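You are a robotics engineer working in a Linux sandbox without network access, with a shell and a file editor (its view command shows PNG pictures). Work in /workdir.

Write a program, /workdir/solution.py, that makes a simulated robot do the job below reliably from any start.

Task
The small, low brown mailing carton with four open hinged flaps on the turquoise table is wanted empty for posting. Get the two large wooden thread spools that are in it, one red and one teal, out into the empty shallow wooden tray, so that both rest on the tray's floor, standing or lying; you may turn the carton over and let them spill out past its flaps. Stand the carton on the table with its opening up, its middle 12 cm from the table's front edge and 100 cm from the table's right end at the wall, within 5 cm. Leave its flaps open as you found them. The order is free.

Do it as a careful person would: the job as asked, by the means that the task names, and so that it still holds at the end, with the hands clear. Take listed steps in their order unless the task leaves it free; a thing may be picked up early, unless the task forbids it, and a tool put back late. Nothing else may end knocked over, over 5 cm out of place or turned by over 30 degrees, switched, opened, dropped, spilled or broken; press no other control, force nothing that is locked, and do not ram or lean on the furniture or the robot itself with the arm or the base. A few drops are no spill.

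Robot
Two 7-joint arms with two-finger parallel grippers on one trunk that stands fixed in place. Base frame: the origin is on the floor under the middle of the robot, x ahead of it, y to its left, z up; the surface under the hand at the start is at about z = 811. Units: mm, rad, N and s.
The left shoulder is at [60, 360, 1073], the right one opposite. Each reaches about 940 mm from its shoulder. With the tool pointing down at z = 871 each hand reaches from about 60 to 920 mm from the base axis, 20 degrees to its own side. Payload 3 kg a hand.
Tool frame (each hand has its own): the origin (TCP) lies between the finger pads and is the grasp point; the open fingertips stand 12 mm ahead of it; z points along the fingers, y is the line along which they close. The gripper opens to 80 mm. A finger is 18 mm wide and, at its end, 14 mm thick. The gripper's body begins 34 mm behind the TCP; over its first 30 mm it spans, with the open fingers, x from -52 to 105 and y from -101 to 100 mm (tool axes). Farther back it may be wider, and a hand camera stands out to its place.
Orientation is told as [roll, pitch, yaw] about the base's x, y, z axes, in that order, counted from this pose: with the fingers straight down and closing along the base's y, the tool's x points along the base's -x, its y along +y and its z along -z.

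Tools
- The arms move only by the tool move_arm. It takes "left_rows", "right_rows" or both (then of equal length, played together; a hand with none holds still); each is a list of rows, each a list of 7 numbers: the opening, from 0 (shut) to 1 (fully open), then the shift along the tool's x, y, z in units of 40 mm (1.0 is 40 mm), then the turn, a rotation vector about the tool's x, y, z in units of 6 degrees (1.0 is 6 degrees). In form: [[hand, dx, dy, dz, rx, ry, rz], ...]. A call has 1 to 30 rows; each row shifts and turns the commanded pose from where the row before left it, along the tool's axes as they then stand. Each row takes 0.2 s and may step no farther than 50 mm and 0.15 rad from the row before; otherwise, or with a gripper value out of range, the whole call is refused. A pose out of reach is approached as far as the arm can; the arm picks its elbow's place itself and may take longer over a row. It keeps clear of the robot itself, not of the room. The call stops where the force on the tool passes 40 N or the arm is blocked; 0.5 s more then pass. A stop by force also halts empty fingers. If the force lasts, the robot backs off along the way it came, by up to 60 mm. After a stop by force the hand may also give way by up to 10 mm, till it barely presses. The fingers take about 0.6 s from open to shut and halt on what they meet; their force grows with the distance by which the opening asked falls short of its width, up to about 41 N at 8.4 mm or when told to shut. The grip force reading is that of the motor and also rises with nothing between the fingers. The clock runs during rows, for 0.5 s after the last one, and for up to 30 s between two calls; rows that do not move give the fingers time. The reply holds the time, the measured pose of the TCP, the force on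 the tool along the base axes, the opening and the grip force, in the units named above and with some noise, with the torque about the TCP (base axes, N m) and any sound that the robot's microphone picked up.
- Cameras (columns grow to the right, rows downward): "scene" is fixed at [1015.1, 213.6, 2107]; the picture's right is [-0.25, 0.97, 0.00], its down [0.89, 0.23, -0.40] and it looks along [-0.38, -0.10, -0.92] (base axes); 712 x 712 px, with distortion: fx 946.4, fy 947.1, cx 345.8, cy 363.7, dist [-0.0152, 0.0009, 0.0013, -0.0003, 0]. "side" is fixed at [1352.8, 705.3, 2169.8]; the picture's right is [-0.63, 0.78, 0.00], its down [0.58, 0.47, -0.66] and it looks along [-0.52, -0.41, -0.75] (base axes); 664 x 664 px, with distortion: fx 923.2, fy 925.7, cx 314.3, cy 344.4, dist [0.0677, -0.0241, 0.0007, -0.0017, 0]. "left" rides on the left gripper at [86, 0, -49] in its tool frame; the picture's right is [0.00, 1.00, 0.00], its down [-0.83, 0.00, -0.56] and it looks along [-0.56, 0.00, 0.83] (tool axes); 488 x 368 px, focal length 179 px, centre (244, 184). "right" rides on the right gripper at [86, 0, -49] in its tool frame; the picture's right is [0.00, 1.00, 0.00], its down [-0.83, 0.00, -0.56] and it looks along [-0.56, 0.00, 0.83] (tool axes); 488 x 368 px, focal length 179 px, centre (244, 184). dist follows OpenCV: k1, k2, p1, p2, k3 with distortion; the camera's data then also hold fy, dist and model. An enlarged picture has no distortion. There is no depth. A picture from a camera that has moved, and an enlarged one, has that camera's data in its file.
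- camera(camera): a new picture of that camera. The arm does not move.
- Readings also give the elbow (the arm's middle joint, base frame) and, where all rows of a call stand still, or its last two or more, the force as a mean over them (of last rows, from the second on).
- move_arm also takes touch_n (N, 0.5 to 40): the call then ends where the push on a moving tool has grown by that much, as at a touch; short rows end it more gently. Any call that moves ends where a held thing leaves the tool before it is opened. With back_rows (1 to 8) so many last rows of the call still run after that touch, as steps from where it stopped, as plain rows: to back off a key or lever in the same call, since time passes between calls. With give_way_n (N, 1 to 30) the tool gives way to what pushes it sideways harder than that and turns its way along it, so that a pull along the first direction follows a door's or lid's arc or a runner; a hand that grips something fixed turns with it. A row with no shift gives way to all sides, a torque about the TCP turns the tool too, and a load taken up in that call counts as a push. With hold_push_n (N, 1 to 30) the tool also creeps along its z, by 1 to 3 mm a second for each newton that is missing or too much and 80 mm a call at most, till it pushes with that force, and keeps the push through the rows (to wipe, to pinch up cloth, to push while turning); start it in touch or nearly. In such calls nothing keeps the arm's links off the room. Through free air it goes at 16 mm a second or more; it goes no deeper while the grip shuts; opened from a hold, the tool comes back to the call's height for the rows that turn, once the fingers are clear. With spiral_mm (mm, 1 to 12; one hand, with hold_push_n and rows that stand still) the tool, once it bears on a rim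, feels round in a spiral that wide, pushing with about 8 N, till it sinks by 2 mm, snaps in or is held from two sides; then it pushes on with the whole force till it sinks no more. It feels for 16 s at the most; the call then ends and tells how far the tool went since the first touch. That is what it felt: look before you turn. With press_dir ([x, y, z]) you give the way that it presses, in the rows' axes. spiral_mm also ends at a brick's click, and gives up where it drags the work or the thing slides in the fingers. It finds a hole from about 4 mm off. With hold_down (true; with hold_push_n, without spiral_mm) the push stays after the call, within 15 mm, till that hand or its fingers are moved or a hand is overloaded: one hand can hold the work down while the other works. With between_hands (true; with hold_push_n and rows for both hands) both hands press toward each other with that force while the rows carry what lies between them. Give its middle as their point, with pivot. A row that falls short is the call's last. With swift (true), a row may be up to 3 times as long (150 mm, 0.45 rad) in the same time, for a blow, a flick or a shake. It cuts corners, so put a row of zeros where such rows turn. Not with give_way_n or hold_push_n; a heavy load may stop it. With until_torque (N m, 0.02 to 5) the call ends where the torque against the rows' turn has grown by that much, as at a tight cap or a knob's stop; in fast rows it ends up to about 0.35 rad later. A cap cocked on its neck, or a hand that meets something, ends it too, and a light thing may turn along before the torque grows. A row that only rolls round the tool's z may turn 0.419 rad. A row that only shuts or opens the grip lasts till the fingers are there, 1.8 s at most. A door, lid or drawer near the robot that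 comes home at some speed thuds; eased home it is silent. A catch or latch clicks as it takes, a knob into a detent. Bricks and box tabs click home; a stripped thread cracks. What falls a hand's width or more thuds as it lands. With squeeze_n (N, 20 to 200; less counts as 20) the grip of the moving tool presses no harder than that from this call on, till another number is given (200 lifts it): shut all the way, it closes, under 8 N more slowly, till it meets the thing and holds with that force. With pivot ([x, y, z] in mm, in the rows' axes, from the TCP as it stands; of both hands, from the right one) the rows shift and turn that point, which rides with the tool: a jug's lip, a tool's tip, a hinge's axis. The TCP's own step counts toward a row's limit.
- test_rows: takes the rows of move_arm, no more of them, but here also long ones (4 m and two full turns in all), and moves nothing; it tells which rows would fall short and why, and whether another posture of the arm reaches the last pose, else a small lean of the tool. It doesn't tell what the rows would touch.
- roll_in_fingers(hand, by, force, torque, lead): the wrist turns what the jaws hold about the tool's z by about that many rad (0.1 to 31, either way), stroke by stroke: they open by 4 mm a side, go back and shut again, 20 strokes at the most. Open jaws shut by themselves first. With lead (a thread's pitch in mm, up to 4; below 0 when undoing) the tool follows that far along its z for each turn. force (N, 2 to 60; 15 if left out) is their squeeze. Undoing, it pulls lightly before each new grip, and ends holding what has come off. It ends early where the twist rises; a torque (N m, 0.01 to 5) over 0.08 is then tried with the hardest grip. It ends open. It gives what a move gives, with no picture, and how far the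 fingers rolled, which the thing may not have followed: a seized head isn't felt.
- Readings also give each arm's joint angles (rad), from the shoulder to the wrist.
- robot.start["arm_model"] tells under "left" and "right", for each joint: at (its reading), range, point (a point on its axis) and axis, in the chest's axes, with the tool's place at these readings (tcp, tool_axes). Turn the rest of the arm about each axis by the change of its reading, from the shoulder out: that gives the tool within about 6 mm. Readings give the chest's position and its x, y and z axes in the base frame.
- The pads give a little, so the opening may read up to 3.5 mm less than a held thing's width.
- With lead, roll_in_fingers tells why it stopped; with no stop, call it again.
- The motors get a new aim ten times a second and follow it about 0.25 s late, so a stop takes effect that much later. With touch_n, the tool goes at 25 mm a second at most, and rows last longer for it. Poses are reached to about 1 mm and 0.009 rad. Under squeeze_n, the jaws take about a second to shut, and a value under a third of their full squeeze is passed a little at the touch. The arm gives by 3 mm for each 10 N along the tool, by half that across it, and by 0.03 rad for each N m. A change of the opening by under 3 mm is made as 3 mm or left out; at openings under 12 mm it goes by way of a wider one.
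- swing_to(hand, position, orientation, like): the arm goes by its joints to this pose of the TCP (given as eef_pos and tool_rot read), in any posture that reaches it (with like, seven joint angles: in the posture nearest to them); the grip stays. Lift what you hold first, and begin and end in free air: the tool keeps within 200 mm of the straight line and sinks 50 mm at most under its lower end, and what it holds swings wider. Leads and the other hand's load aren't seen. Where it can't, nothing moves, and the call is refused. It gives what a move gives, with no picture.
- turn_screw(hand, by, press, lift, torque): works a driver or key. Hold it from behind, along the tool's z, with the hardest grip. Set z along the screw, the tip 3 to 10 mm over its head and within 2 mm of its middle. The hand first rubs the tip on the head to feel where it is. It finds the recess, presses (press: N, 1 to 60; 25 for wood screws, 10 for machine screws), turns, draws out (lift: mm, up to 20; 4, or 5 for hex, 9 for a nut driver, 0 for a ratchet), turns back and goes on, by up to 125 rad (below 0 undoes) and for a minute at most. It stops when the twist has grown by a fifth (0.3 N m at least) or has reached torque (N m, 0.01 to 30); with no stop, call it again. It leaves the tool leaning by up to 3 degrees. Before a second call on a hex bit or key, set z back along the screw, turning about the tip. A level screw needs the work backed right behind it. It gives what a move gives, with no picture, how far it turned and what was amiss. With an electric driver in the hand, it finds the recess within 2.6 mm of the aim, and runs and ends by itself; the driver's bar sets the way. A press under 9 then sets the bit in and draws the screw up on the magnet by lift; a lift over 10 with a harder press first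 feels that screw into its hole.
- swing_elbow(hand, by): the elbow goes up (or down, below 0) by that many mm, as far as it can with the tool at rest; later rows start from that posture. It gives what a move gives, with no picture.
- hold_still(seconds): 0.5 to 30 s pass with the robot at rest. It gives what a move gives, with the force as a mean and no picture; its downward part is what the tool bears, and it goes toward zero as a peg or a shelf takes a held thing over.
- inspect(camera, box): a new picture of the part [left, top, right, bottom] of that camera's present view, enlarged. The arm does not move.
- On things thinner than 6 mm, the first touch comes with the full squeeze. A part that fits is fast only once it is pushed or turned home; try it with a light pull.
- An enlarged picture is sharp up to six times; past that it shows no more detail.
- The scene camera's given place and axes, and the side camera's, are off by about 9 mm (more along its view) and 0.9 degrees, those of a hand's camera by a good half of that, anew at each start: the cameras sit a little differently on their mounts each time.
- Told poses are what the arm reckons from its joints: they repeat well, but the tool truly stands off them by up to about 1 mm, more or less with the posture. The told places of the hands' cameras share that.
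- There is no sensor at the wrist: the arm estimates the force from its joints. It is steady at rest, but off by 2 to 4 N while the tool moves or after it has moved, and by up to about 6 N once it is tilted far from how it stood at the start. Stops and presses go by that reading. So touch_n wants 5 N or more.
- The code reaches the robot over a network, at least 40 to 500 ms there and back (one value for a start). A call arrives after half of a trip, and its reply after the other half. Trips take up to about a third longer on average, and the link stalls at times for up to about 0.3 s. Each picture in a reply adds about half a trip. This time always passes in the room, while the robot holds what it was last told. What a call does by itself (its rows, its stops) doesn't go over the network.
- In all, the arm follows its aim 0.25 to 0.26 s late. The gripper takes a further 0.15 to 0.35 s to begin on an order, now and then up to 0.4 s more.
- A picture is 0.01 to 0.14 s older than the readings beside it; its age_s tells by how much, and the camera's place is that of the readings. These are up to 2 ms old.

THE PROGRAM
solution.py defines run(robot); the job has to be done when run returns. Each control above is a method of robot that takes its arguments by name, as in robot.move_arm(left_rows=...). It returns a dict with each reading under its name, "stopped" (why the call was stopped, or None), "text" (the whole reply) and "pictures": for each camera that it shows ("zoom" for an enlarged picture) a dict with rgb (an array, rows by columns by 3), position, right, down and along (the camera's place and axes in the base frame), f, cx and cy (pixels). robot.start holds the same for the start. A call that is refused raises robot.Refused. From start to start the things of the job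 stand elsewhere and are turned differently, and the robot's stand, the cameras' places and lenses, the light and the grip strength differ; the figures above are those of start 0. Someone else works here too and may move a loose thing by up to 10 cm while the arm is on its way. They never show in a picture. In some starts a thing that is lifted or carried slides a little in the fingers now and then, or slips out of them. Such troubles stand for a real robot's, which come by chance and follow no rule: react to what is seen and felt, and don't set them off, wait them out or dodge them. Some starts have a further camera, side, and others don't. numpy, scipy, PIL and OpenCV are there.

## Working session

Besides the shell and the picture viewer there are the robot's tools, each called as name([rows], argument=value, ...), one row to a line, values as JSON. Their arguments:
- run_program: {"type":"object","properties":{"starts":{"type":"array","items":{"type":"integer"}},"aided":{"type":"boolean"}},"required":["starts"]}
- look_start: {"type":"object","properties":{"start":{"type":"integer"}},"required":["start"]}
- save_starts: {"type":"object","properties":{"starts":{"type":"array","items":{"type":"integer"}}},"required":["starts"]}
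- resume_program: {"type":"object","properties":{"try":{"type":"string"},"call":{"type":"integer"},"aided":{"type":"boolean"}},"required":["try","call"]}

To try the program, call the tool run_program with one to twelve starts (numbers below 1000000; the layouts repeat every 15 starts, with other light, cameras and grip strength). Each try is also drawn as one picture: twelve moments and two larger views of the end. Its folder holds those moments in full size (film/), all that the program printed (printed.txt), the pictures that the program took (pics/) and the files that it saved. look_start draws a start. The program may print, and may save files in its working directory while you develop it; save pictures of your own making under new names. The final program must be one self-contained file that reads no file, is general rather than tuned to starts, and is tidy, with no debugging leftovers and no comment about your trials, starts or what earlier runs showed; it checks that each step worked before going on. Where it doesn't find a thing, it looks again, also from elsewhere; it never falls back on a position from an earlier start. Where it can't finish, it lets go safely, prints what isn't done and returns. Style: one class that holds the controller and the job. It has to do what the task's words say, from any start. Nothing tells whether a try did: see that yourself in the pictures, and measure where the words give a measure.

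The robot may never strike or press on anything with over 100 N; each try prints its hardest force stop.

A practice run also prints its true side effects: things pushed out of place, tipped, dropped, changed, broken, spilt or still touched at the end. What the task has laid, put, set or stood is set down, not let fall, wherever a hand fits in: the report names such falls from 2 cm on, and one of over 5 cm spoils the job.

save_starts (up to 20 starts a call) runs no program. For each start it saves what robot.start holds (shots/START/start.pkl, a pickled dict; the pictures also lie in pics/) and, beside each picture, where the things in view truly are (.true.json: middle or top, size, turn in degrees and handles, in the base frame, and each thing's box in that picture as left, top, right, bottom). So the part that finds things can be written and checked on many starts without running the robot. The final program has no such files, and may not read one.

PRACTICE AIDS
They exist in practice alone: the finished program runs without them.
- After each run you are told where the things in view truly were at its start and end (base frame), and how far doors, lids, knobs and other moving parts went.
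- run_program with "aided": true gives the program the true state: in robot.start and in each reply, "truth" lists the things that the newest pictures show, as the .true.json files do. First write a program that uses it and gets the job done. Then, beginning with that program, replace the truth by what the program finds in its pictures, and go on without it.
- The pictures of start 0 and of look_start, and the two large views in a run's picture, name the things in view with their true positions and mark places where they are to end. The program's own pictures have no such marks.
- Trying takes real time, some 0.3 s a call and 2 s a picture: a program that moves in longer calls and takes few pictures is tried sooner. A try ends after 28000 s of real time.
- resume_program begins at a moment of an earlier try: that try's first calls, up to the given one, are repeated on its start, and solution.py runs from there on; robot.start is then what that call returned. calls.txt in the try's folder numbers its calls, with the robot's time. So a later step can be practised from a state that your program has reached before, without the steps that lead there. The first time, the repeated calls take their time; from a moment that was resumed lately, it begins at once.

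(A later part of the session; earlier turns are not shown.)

```bash
cd /workdir && ls runs | tail -20 && cat runs/015_start0/log.txt | cut -c1-260 && cat dev/cov0.txt | head -80
```

```text
009_start8
010_start1
010_start2
010_start3
010_start4
010_start5
010_start6
010_start7
010_start8
011_start7
012_start7
013_start7
014_start0
014_start1
014_start2
014_start3
014_start5
014_start8
015_start0
015_start7
    go l [ 329.8  560.  1219.4] [-0.1  0.2 -0.2] err [-0.2  0.  -0.6] w 80.0 F [-0.1, -1.2, -1.0] t 2.5   
        truth [[630, 87, 843, -91, 0], [574, 88, 843, -91, 0], 'C', [602, 88, 859, -91, 0], 165, 110, 110, 110, 'T', [615, -220]]
    go r [ 520.5 -399.7 1201.2] [ 0.1 -0.1 15. ] err [0.5 0.3 0.2] w 80.0 F [-2.8, 1.9, 1.4] t 5.1   
        truth [[630, 87, 843, -91, 0], [574, 88, 843, -91, 0], 'C', [602, 88, 859, -91, 0], 110, 'T', [615, -220]]
    go r [ 520.5   30.2 1199.6] [ 0.   0.2 15. ] err [ 0.5  0.2 -1.4] w 80.0 F [-2.4, 3.4, 0.7] t 9.0   
        truth [[630, 87, 843, -91, 0], [574, 88, 843, -91, 0], 'C', [602, 88, 859, -91, 0], 165, 110, 110, 110, 'T', [615, -220]]
    go r [ 581.1  102.4 1081. ] [-35.2   0.2  -0.1] err [ 0.5 -0.6  0. ] w 80.0 F [-1.2, 2.5, 0.7] t 15.6   
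    go r [ 602.2   56.5 1081.2] [84.8  0.2 -0.1] err [-0.4  0.5  0.2] w 80.0 F [0.7, 1.7, -0.9] t 20.2   
    go r [ 633.2   98.6 1081.7] [205.2   0.   -0.1] err [0.8 0.1 0.7] w 80.0 F [-2.7, 1.8, -0.2] t 24.9   
    go r [ 635.6 -234.3 1080.2] [149.7   0.3  -0.3] err [-0.8 -0.6 -0.8] w 80.0 F [-1.5, 1.4, 0.7] t 28.3   
        truth [[630, 87, 843, -91, 0], [574, 88, 843, -91, 0], 'C', [602, 88, 859, -91, 0], 165, 110, 110, 'T', [615, -220]]
    go r [ 579.7 -218.9 1079.6] [ 0.1  0.4 -0.3] err [-0.8 -0.2 -1.4] w 80.0 F [-0.7, 3.8, 0.8] t 33.7   
  support 0.83 tray 2 shot 6
  support 0.82 carton 3 shot 6
LOOK 2 5 tray [ 614.5 -219.5    0.6] carton [602.2  86.7 179.  164.3  25.6 110.2 109.7] err [ 0.2 -1.3]
  spool T [28.  -0.5 32. ] [0.0, 0.0, 1.0] c 4.3 s 1.19 err [ 0.3 -0.3  0. ] tilt 0
  spool R [-27.7  -0.7  32. ] [0.0, 0.0, 1.0] c 5.5 s 1.13 err [-0.1 -0.1  0. ] tilt 0
  plan grasp 2.5 [ 0.8  0.6 -0.9 -0.9] NO
  plan grasp 2.5 [-1.3 -1.4 -1.5 -2.3] NO
  plan flap 5 [-2.   2.3  8.4  8. ] -> 2 [549.8 231.5 970.9] [179.  -19.7  45. ] 44 cost 2.8 
ACT flap [549.8 231.5 970.9] [179.  -19.7  45. ] gap 8.4
    go r [ 550.1  256.7 1041.4] [179.  -19.7  44.7] err [-0.2 -0.  -0.1] w 44.0 F [-2.6, 2.7, 0.3] t 47.5   
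        truth [[630, 87, 843, -91, 0], [574, 88, 843, -91, 0], 'C', [602, 88, 859, -91, 0], 165, 110, 110, 110, 'T', [615, -220]]
    go r [ 550.2  255.  1036.8] [179.3 -19.5  45.2] err [-0.  -0.1  0. ] w 44.0 F [-1.9, 2.4, 3.1] t 48.6   
  support 0.69 carton 1 shot 7
    go r [549.9 231.4 970.3] [179.3 -19.5  45.2] err [ 0.1 -0.1 -0.6] w 44.0 F [-0.5, 0.5, -0.9] t 52.8   
    go r [550.  231.5 970.4] [179.  -19.5  45.3] err [0.1 0.1 0.1] w 3.2 F [-1.3, 2.2, -0.5] t 54.5   
        truth [[630, 87, 843, -91, 0], [574, 88, 843, -91, 0], 'C', [602, 87, 859, -91, 0], 165, 110, 110, 109, 'T', [615, -220]]
    go r [515.3 193.6 970.6] [179.1 -19.5  45.2] err [-0.2 -0.1 -0.3] w 3.3 F [-0.3, 2.4, -0.2] t 56.1   
        truth [[596, 50, 843, -91, 0], [540, 50, 843, -91, 0], 'C', [568, 50, 859, -91, 0], 165, 110, 110, 109, 'T', [615, -220]]
    go r [515.7 193.9 970.7] [178.9 -19.6  44.8] err [0.4 0.3 0.1] w 44.1 F [-1.2, 2.7, -0.6] t 58.3   
        truth [[596, 49, 843, -91, 0], [540, 50, 843, -91, 0], 'C', [568, 50, 859, -91, 0], 165, 110, 110, 109, 'T', [615, -220]]
    go r [ 516.2  219.  1041.8] [179.  -19.7  44.7] err [-0.2 -0.1  0.5] w 44.1 F [-3.0, 4.1, 1.1] t 60.0   
    go r [ 594.8   60.9 1080.9] [205.2   0.2   0.4] err [-0.3 -0.6 -0.1] w 80.0 F [-2.1, 2.2, -0.1] t 63.4   
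    go r [ 565.    19.6 1081.7] [84.8 -0.1  0.1] err [-0.3  0.7  0.7] w 80.0 F [-2.1, 3.1, 1.5] t 68.0   
    go r [ 543.8   65.8 1080.8] [-35.    0.1   0.1] err [ 0.5 -0.2 -0.2] w 80.0 F [-1.7, 2.2, -0.4] t 72.6   
    go r [ 584.8 -220.  1081.3] [0.3 0.  0. ] err [ 0.3 -0.5  0.3] w 80.0 F [-3.1, 2.9, 1.2] t 75.8   
    go r [ 641.  -234.1 1082. ] [150.1   0.2   0. ] err [0.5 0.4 1. ] w 80.0 F [-2.0, 2.7, 1.2] t 81.3   
        truth [[596, 49, 843, -91, 0], [540, 50, 843, -91, 0], 'C', [568, 50, 859, -91, 0], 165, 110, 110, 'T', [615, -220]]
  support 0.89 tray 2 shot 12
  support 0.92 carton 3 shot 12
LOOK 8 5 tray [ 615.5 -220.3    0.1] carton [568.6  48.8 179.2 164.1 110.3 109.9 108.8] err [ 0.6 -1.2]
  spool R [-27.9  -0.8  32. ] [0.0, 0.0, 1.0] c 19.0 s 1.08 err [0.5 0.2 0. ] tilt 0
  spool T [27.7 -0.7 32. ] [0.0, 0.0, 1.0] c 14.6 s 1.11 err [ 0.9 -0.1  0. ] tilt 0
  plan grasp 2.5 [7.  7.  6.8 6.8] -> 0 [595.9  50.9 861. ] [212.9  -8.7  23.5] 77 cost 6.0 
  plan grasp 2.5 [7.3 7.2 7.2 7.2] -> 0 [540.2  49.3 852.2] [22.9 -0.9 17.4] 78 cost 1.7 
ACT grasp [540.2  49.3 852.2] [22.9 -0.9 17.4] gap 7.3
    go r [ 542.8   49.9 1044.5] [22.5 -0.5 17.3] err [ 1.2  0.2 -1.7] w 80.0 F [-2.3, 0.2, 0.2] t 92.4   
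        truth [[596, 49, 843, -91, 0], [540, 50, 843, -91, 0], 'C', [568, 50, 859, -91, 0], 165, 110, 110, 109, 'T', [615, -220]]
    go r [540.5  49.5 897.3] [23.2 -1.  17.7] err [-0.1  0.1  0.1] w 80.0 F [-0.4, 0.8, 1.6] t 94.6   
  last look shift [-0.3 -0.4  0. ] c 3.7 s 0.96 outline 31.7 shot 13
    go r [539.7  49.4 851.5] [23.2 -1.  17.7] err [-0.5  0.1 -0.7] w 80.0 F [0.3, 2.8, 1.2] t 97.8   
    go r [539.7  49.5 851.6] [23.1 -1.1 17.7] err [0.  0.1 0.1] w 36.4 F [-0.3, 2.3, 0.8] t 100.0   
    go r [ 540.8   49.4 1046.2] [23.2 -1.1 17.7] err [-0.8 -0.3 -0. ] w 36.4 F [0.1, -0.9, 0.2] t 102.6   
        truth [[596, 49, 843, -91, 0], [541, 50, 1037, -91, 0], 'C', [568, 50, 859, -91, 0], 165, 110, 110, 109, 'T', [615, -220]]
  plan set 5 [10.   9.7  8.9  8.8] -> 0 [ 613.3 -225.1  853.3] [17.6 -1.  17.3] 80 cost 32.2 
ACT set [ 613.3 -225.1  853.3] [17.6 -1.  17.3] gap 10.0
    go r [ 672.9 -210.7 1052.3] [17.3 -0.9 17. ] err [-0.1 -0.9  1. ] w 36.4 F [-1.0, 3.2, -0.9] t 106.7   
        truth [[596, 49, 843, -91, 0], [674, -210, 1044, -97, 1], 'C', [568, 50, 859, -91, 0], 110, 110, 'T', [615, -220]]
    go r [ 641.  -217.5  948.2] [17.8 -1.  17.1] err [-1.1  0.2 -0.6] w 36.4 F [-0.8, 0.9, 1.7] t 108.5   
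        truth [[596, 49, 843, -91, 0], [642, -217, 939, -96, 1], 'C', [568, 50, 859, -91, 0], 165, 110, 110, 'T', [615, -220]]
  support 0.68 tray 1 shot 14
    go r [ 613.7 -224.5  883.9] [17.8 -0.9 17.1] err [0.4 0.6 0.6] w 36.4 F [0.0, 1.6, -0.5] t 112.7   
        truth [[596, 49, 843, -91, 0], [614, -224, 875, -96, 1], 'C', [568, 50, 859, -91, 0], 165, 110, 110, 'T', [615, -220]]
    go r [ 612.9 -224.3  852.8] [17.9 -1.  17.1] err [-0.4  0.8 13.5] w 36.4 F [-0.5, 2.4, 1.7] t 115.2 stopped in row 1 (right hand): the force on the tool changed by as much as was asked; the   
        truth [[596, 49, 843, -91, 0], [614, -224, 844, -96, 1], 'C', [568, 50, 859, -91, 0], 110, 110, 'T', [615, -220]]
    go r [ 612.9 -224.3  852.8] [17.8 -1.  17.1] err [0. 0. 0.] w 80.0 F [-0.7, 2.5, 1.2] t 117.2   
        truth [[596, 49, 843, -91, 0], [614, -224, 844, -96, 0], 'C', [568, 50, 859, -91, 0], 110, 110, 'T', [615, -220]]
    go r [ 673.6 -209.3 1050. ] [17.9 -1.  17.1] err [ 0.9 -0.3 -0.8] w 80.0 F [-1.6, 0.6, 1.4] t 120.1   
    go r [ 585.  -219.8 1081.9] [-0.4  0.   0.4] err [-0.5  0.5  0.9] w 80.0 F [-1.8, 1.8, -0.3] t 122.3   
        truth [[596, 49, 843, -91, 0], [614, -224, 844, -96, 0], 'C', [568, 50, 859, -91, 0], 165, 110, 110, 'T', [615, -220]]
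    go r [ 641.8 -235.6 1080.9] [150.3   0.2   0. ] err [ 0.3 -0.3 -0.1] w 80.0 F [-0.9, 3.2, 1.3] t 127.7   
    go r [ 595.6   61.9 1079.9] [204.8  -0.2  -0.1] err [-0.2  0.4 -1.1] w 80.0 F [-2.7, 2.1, 1.0] t 131.0   
        truth [[596, 49, 843, -91, 0], [614, -224, 844, -96, 0], 'C', [568, 50, 859, -91, 0], 165, 110, 110, 109, 'T', [615, -220]]
    go r [ 566.    18.2 1081.5] [85.2  0.1  0.1] err [ 0.  -0.7  0.5] w 80.0 F [0.0, 2.3, 0.1] t 135.8   
    go r [ 544.8   66.7 1081.5] [-34.9  -0.1  -0.2] err [0.8 0.7 0.5] w 80.0 F [-0.3, 0.0, 4.4] t 140.4   
  support 0.90 tray 2 shot 19
  support 0.94 carton 3 shot 19
LOOK 15 5 tray [ 615.7 -220.3    0. ] carton [568.6  49.1 179.1 164.  110.6 110.1 108.9] err [ 0.6 -0.9]
  spool R [-28.4  -0.6  32. ] [0.0, 0.0, 1.0] c 18.8 s 1.09 err [1.  0.2 0. ] tilt 0
  spool T tray [0.0, 0.0, 1.0] c 4.1 s 1.06 err [0.4 0.2 0. ] tilt 0
  plan grasp 2.5 [7.2 7.3 7.3 7. ] -> 0 [597.4  47.2 844.9] [159.6   4.6  32.9] 79 cost 3.2 
ACT grasp [597.4  47.2 844.9] [159.6   4.6  32.9] gap 7.2
    go r [ 532.    62.5 1038.9] [159.6   4.5  32.5] err [-0.2 -0.   0. ] w 80.0 F [-2.2, 1.8, 2.8] t 151.8   
    go r [583.4  50.7 887.9] [159.6   4.7  32.9] err [0.3 0.2 0.5] w 80.0 F [-1.5, 1.4, 0.4] t 154.2   
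  last look shift [ 1.  -0.7  0. ] c -1.0 s 0.97 outline 19.0 shot 20
    go r [597.3  47.4 844.7] [159.6   4.7  32.9] err [-0.1  0.2 -0.2] w 80.0 F [0.1, 2.2, 0.9] t 157.4   
    go r [597.4  47.3 844.5] [159.6   4.7  32.9] err [ 0.1 -0.1 -0.2] w 37.0 F [-0.9, 2.4, 1.1] t 159.7   
        truth [[596, 48, 843, -92, 0], [614, -224, 844, -96, 0], 'C', [568, 50, 859, -91, 0], 165, 110, 110, 109, 'T', [615, -220]]
    go r [ 531.7   61.9 1038.2] [159.6   4.7  32.8] err [-0.5 -0.6 -0.7] w 36.9 F [-0.9, 0.1, -2.6] t 162.6   
        truth [[530, 63, 1037, -92, 0], [614, -224, 844, -96, 0], 'C', [568, 50, 859, -91, 0], 165, 110, 110, 109, 'T', [615, -220]]
  plan set 5 [12.9 12.8 12.8 12.8] -> 0 [ 592.8 -307.4  848.5] [111.3  -2.8  28.3] 80 cost 6.9 
ACT set [ 592.8 -307.4  848.5] [111.3  -2.8  28.3] gap 12.9
    go r [ 562.7 -204.2 1046.7] [111.3  -2.8  28.5] err [-0.3  0.2  0.2] w 36.8 F [-0.1, 1.2, -0.5] t 166.4   
        truth [[562, -203, 1046, -139, 8], [614, -224, 844, -96, 0], 'C', [568, 50, 859, -91, 0], 165, 110, 110, 109, 'T', [615, -220]]
    go r [ 579.1 -261.1  936.3] [111.4  -2.8  28.5] err [-0.5  0.6 -0.1] w 36.7 F [-0.2, 0.4, 2.1] t 168.6   
        truth [[578, -260, 935, -139, 8], [614, -224, 844, -96, 0], 'C', [568, 50, 859, -91, 0], 165, 110, 110, 'T', [615, -220]]
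  support 0.64 tray 1 shot 21
    go r [ 593.  -307.   878.2] [110.9  -2.7  28.5] err [ 0.2  0.4 -0.3] w 36.6 F [1.8, 1.1, -0.6] t 173.0   
        truth [[592, -306, 877, -140, 8], [614, -224, 844, -96, 0], 'C', [568, 50, 859, -91, 0], 110, 110, 'T', [615, -220]]
    go r [ 593.8 -307.3  847.1] [110.9  -2.7  28.5] err [ 1.   0.1 12.6] w 36.5 F [0.6, 2.1, 1.6] t 175.5 stopped in row 1 (right hand): the force on the tool changed by as much as was asked; the   
        truth [[593, -306, 846, -140, 8], [614, -224, 844, -96, 0], 'C', [568, 50, 859, -91, 0], 110, 110, 'T', [615, -220]]
    go r [ 593.5 -307.4  847.1] [111.   -2.6  28. ] err [-0.3 -0.1  0. ] w 79.8 F [0.9, 0.3, -0.1] t 177.6   
        truth [[588, -305, 844, -140, 0], [614, -224, 844, -96, 0], 'C', [568, 50, 859, -91, 0], 110, 110, 'T', [615, -220]]
    go r [ 562.4 -203.6 1044.7] [111.   -2.6  28.4] err [-1.5  0.7 -0.4] w 79.8 F [-0.5, -0.1, 1.3] t 180.7   
        truth [[588, -305, 844, -140, 0], [614, -224, 844, -96, 0], 'C', [568, 50, 859, -91, 0], 165, 110, 110, 109, 'T', [615, -220]]
    go r [ 642.2 -236.  1080.4] [150.    0.3  -0.1] err [ 0.5 -0.7 -0.6] w 79.8 F [-0.3, 1.4, -0.6] t 183.5   
        truth [[588, -305, 844, -140, 0], [614, -224, 844, -96, 0], 'C', [568, 50, 859, -91, 0], 165, 110, 110, 'T', [615, -220]]
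    go r [ 585.5 -220.5 1080.8] [ 0.2  0.3 -0.1] err [-0.2 -0.2 -0.2] w 79.8 F [-1.4, 1.7, 1.3] t 189.0   
    go r [ 543.5   66.8 1081.2] [-34.9   0.1   0.1] err [-0.5  0.5  0.2] w 79.8 F [-1.8, 1.6, 2.1] t 192.2   
        truth [[588, -305, 844, -140, 0], [614, -224, 844, -96, 0], 'C', [568, 50, 859, -91, 0], 165, 110, 110, 109, 'T', [615, -220]]
    go r [ 567.1   19.2 1081.7] [84.8 -0.1  0. ] err [1.2 0.  0.7] w 79.8 F [-2.3, 3.0, 0.9] t 196.8   
    go r [ 595.2   61.9 1081.5] [205.1   0.1   0. ] err [-0.5  0.2  0.5] w 79.8 F [-0.8, 2.0, 0.2] t 201.4   
  support 0.89 tray 2 shot 26
  support 0.94 carton 3 shot 26
LOOK 22 5 tray [ 615.7 -220.3    0.1] carton [568.6  49.  179.1 163.9 110.6 109.9 108.7] err [ 0.6 -1. ]
  spool R tray [0.0, 0.0, 1.0] c 16.6 s 1.08 err [-0.2 -0.   0. ] tilt 0
  spool T tray [0.0, 0.0, 1.0] c 4.1 s 1.07 err [0.7 0.3 0. ] tilt 0
  plan flap 5 [-1.6 -1.9 -1.9 -2. ] NO
  plan flap 5 [20.  20.  20.  11.9] -> 0 [566.4 -96.  970.5] [ -0.9 -20.6  -0. ] 44 cost 0.0 
ACT flap [566.4 -96.  970.5] [ -0.9 -20.6  -0. ] gap 20.0
    go r [ 565.1 -122.8 1040.6] [ -1.  -20.5  -0. ] err [-0.9 -0.5 -0.1] w 43.8 F [-2.7, 3.1, 0.3] t 211.7   
    go r [ 566.4 -120.4 1036.3] [ -1.  -20.5  -0. ] err [0.4 0.2 0.3] w 43.8 F [-3.0, 2.8, 0.1] t 212.8   
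  support 0.81 carton 1 shot 27
    go r [566.5 -95.7 969.9] [ -1.  -20.5   0.1] err [ 0.1  0.3 -0.6] w 43.8 F [-3.9, 1.4, -0.2] t 217.1   
    go r [566.6 -95.8 970.2] [ -1.  -20.5  -0. ] err [ 0.1 -0.1  0.3] w 12.8 F [-3.7, 1.4, -0.3] t 218.6   
    go r [567.2 -43.8 970.4] [-0.9 22.9 -0.4] err [ 0.  -0.4  1. ] w 12.8 F [1.6, 2.4, 0.3] t 221.0   
        truth [[588, -305, 844, -140, 0], [614, -224, 844, -96, 0], 'C', [568, 51, 859, -91, 0], 165, 71, 110, 110, 'T', [615, -220]]
    go r [567.  -43.3 970. ] [-0.7 22.4 -0.3] err [-0.2  0.5 -0.4] w 43.8 F [-0.6, 1.5, 0.4] t 222.7   
    go r [ 567.2  -14.  1040.2] [-0.7 22.4 -0.2] err [ 0.2  0.7 -0.5] w 43.8 F [0.6, 0.3, 0.2] t 224.5   
    go r [ 544.3   65.8 1080.9] [-35.2   0.5   0.2] err [ 0.3 -0.4 -0.1] w 79.8 F [0.5, 0.0, -0.9] t 227.0   
    go r [ 565.7   19.3 1080.9] [85.   0.4 -0.1] err [-0.3  0.2 -0.1] w 79.8 F [-1.8, 3.0, 0.6] t 231.7   
    go r [ 596.1   61.9 1081. ] [205.2   0.2  -0.2] err [0.3 0.3 0. ] w 79.8 F [-2.5, 1.3, -1.0] t 236.3   
    go r [ 640.9 -235.9 1081.9] [149.5   0.1   0. ] err [-0.8 -0.6  0.9] w 79.8 F [-0.9, 1.5, -0.1] t 239.6   
        truth [[588, -305, 844, -140, 0], [614, -224, 844, -96, 0], 'C', [568, 51, 859, -91, 0], 165, 71, 110, 'T', [615, -220]]
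    go r [ 585.5 -220.4 1081.7] [ 0.5  0.4 -0.1] err [-0.2 -0.1  0.7] w 79.8 F [-0.8, 2.3, 1.4] t 245.0   
  support 0.91 tray 2 shot 32
  support 0.94 carton 3 shot 32
LOOK 28 5 tray [ 615.7 -219.9    0.1] carton [568.8  49.7 179.4 164.   70.6 109.9 109.1] err [ 0.8 -1.3]
  spool R tray [0.0, 0.0, 1.0] c 24.2 s 0.99 err [ 0.2 -0.2  0. ] tilt 0
  spool T tray [0.0, 0.0, 1.0] c 20.8 s 0.99 err [0.1 0.4 0. ] tilt 0
  plan flap 5 [-1.6 -1.9 -1.9 -2. ] NO
  plan flap 5 [20.   4.4 13.5 11.9] -> 0 [567.7 -46.7 971. ] [-0.6 19.4  0. ] 44 cost 0.0 
ACT flap [567.7 -46.7 971. ] [-0.6 19.4  0. ] gap 20.0
    go r [ 568.5  -21.2 1042.4] [-0.9 19.3  0. ] err [0.5 0.5 0.7] w 43.8 F [-1.3, -0.4, 0.7] t 251.2   
        truth [[588, -305, 844, -140, 0], [614, -224, 844, -96, 0], 'C', [568, 51, 859, -91, 0], 165, 71, 110, 110, 'T', [615, -220]]
    go r [ 568.2  -23.6 1037.3] [-0.9 19.3  0. ] err [ 0.2 -0.2  0.3] w 43.8 F [1.4, 2.9, -0.9] t 252.2   
  support 0.91 carton 1 shot 33
    go r [567.7 -46.4 970.8] [-0.9 19.3  0.1] err [-0.   0.3 -0.2] w 43.8 F [-0.1, 1.9, 3.0] t 256.3   
    go r [567.8 -46.5 970.9] [-0.4 19.3  0. ] err [ 0.1 -0.1  0.1] w 12.8 F [-1.5, 2.1, 0.9] t 257.9   
    go r [568.5 -21.9 956.3] [-1.1 42.8 -0. ] err [0.5 0.  0.3] w 12.8 F [0.3, -0.8, 0.0] t 260.3   
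        truth [[588, -305, 844, -140, 0], [614, -224, 844, -96, 0], 'C', [568, 51, 859, -91, 0], 165, 50, 110, 110, 'T', [615, -220]]
    go r [568.4 -21.8 956.1] [-1.1 42.8 -0. ] err [-0.1  0.1 -0.2] w 43.8 F [-0.9, -0.3, -0.2] t 261.7   
    go r [ 569.1   28.4 1053.8] [-0.9 42.7  0.2] err [-0.3 -0.7 -0.7] w 43.8 F [2.2, 0.4, 0.1] t 263.6   
    go r [ 544.2   67.6 1081.7] [-35.    0.2  -0.3] err [-0.   0.7  0.7] w 79.8 F [-1.7, 3.4, -1.1] t 266.6   
    go r [ 566.3   19.9 1080.6] [85.2 -0.4  0. ] err [ 0.1  0.1 -0.4] w 79.8 F [-0.9, 2.0, -1.3] t 271.2   
    go r [ 595.2   62.7 1080.8] [205.    0.1   0.3] err [-0.8  0.3 -0.2] w 79.8 F [-1.3, 2.2, -0.4] t 275.8   
    go r [ 641.5 -235.6 1080.8] [150.1   0.1   0.1] err [-0.2 -0.7 -0.2] w 79.8 F [-1.4, 0.8, 0.5] t 279.0   
        truth [[588, -305, 844, -140, 0], [614, -224, 844, -96, 0], 'C', [568, 51, 859, -91, 0], 165, 50, 110, 'T', [615, -220]]
    go r [ 586.4 -219.9 1081. ] [-0.   0.2 -0.2] err [0.7 0.  0. ] w 79.8 F [0.0, 4.1, 1.9] t 284.6   
  support 0.91 tray 2 shot 38
  support 0.93 carton 3 shot 38
LOOK 34 5 tray [ 615.7 -220.     0.1] carton [568.5  50.2 179.3 164.2  49.3 110.3 108.8] err [ 0.5 -0.8]
  spool T tray [0.0, 0.0, 1.0] c 23.6 s 1.04 err [0.1 0.4 0. ] tilt 0
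  spool R tray [0.0, 0.0, 1.0] c 24.1 s 1.02 err [ 0.4 -0.3  0. ] tilt 0
  plan flap 5 [-1.6 -1.9 -1.9 -2. ] NO
  plan flap 5 [-0.2 -0.5 -1.  -0.8] -> 4 [567.6 -23.4 957.8] [-0.7 25.7  0. ] 44 cost 1.5 
ACT flap [567.6 -23.4 957.8] [-0.7 25.7  0. ] gap 16.1
    go r [ 567.5   26.8 1016.1] [-0.7 25.8  0.4] err [-0.7  1.3  1.5] w 43.8 F [0.1, 0.5, 2.3] t 290.5   
        truth [[588, -305, 844, -140, 0], [614, -224, 844, -96, 0], 'C', [568, 51, 859, -91, 0], 165, 50, 110, 110, 'T', [615, -220]]
    go r [ 569.2   21.5 1010.2] [-1.  25.6 -0.1] err [ 1.  -0.7 -0.6] w 43.8 F [0.2, 1.0, 3.8] t 291.6   
  support 0.94 carton 1 shot 39
    go r [567.3 -24.  957.4] [-1.  25.6 -0.1] err [-0.3 -0.6 -0.4] w 43.8 F [0.4, 1.8, -0.2] t 295.8   
    go r [567.3 -23.9 957.5] [-1.  25.6 -0.1] err [0.  0.1 0.1] w 12.8 F [0.5, 1.9, -0.3] t 297.3   
    go r [567.7 -12.1 946.2] [-0.4 38.6 -0.1] err [-0.1  0.6  0. ] w 12.8 F [1.9, 1.0, -0.4] t 299.9   
        truth [[588, -305, 844, -140, 0], [614, -224, 844, -96, 0], 'C', [568, 52, 859, -91, 0], 165, 38, 110, 110, 'T', [615, -220]]
    go r [567.8 -12.2 946.3] [-0.4 38.6 -0.1] err [ 0.1 -0.1  0.1] w 43.8 F [1.6, 1.6, -0.2] t 301.5   
    go r [ 568.6   48.1 1052.3] [-0.4 38.5 -0.1] err [ 0.6 -0.   0.2] w 43.8 F [-0.1, -0.6, -0.8] t 303.5   
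    go r [ 544.1   67.8 1080.5] [-35.2   0.2   0.3] err [ 0.1  0.4 -0.5] w 79.8 F [-1.0, 1.3, -0.1] t 306.5   
    go r [ 565.5   20.2 1080.6] [84.9  0.3 -0.1] err [-0.4 -0.1 -0.4] w 79.8 F [-1.4, 2.0, -0.1] t 311.1   
    go r [ 596.5   62.5 1080.8] [205.1  -0.2  -0.2] err [ 0.8 -0.4 -0.2] w 79.8 F [-1.1, 2.9, -0.2] t 315.7   
    go r [ 641.2 -235.3 1080. ] [150.    0.2   0.1] err [-0.5 -0.3 -1. ] w 79.8 F [-1.7, 1.8, 0.3] t 318.9   
        truth [[588, -305, 844, -140, 0], [614, -224, 844, -96, 0], 'C', [568, 52, 859, -91, 0], 165, 38, 110, 'T', [615, -220]]
    go r [ 584.8 -219.4 1082.4] [ 0.  -0.1  0. ] err [-0.9  0.6  1.4] w 79.8 F [0.8, 2.3, -0.4] t 324.4   
        truth [[588, -305, 844, -140, 0], [614, -224, 844, -96, 0], 'C', [568, 52, 859, -91, 0], 165, 38, 110, 110, 'T', [615, -220]]
  support 0.93 tray 2 shot 44
  support 0.94 carton 3 shot 44
LOOK 40 5 tray [ 615.3 -220.1    0.1] carton [568.2  51.  179.3 164.7  36.1 110.4 108.9] err [ 0.2 -1. ]
  spool T tray [0.0, 0.0, 1.0] c 23.5 s 1.06 err [0.1 0.2 0. ] tilt 0
  spool R tray [0.0, 0.0, 1.0] c 24.3 s 1.01 err [-0.3 -0.4  0. ] tilt 0
  plan flap 5 [-1.6 -1.9 -2.  -2. ] NO
  plan flap 5 [-1.8 -1.9 -1.7 -1.9] NO
  plan none 5 [] NO
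  plan none 5 [] NO
  plan none 5 [] NO
END ['the carton is 209 mm from its place', 'a flap does not stand as it was found'] miss 209.0 t 324.4 pics 45
layout ['5', 'h'] rows v=+max,0,-max; columns u=-max,-65,-40,0,40,65,max
  stand frPPPrr rPPPPPr FfPPPff
 across Frrrrrr rrrPrrr FrFPFFr
     45 FFfffrr ffPPrrr FFPPrFF
  along XrFrrrr rrrPrrr FrfrfrX
layout ['2', 'h'] rows v=+max,0,-max; columns u=-max,-65,-40,0,40,65,max
  stand rPPPPrr fPPPPPf ffPPPff
 across frPPrrr rrrPrrf FrFPPrf
```

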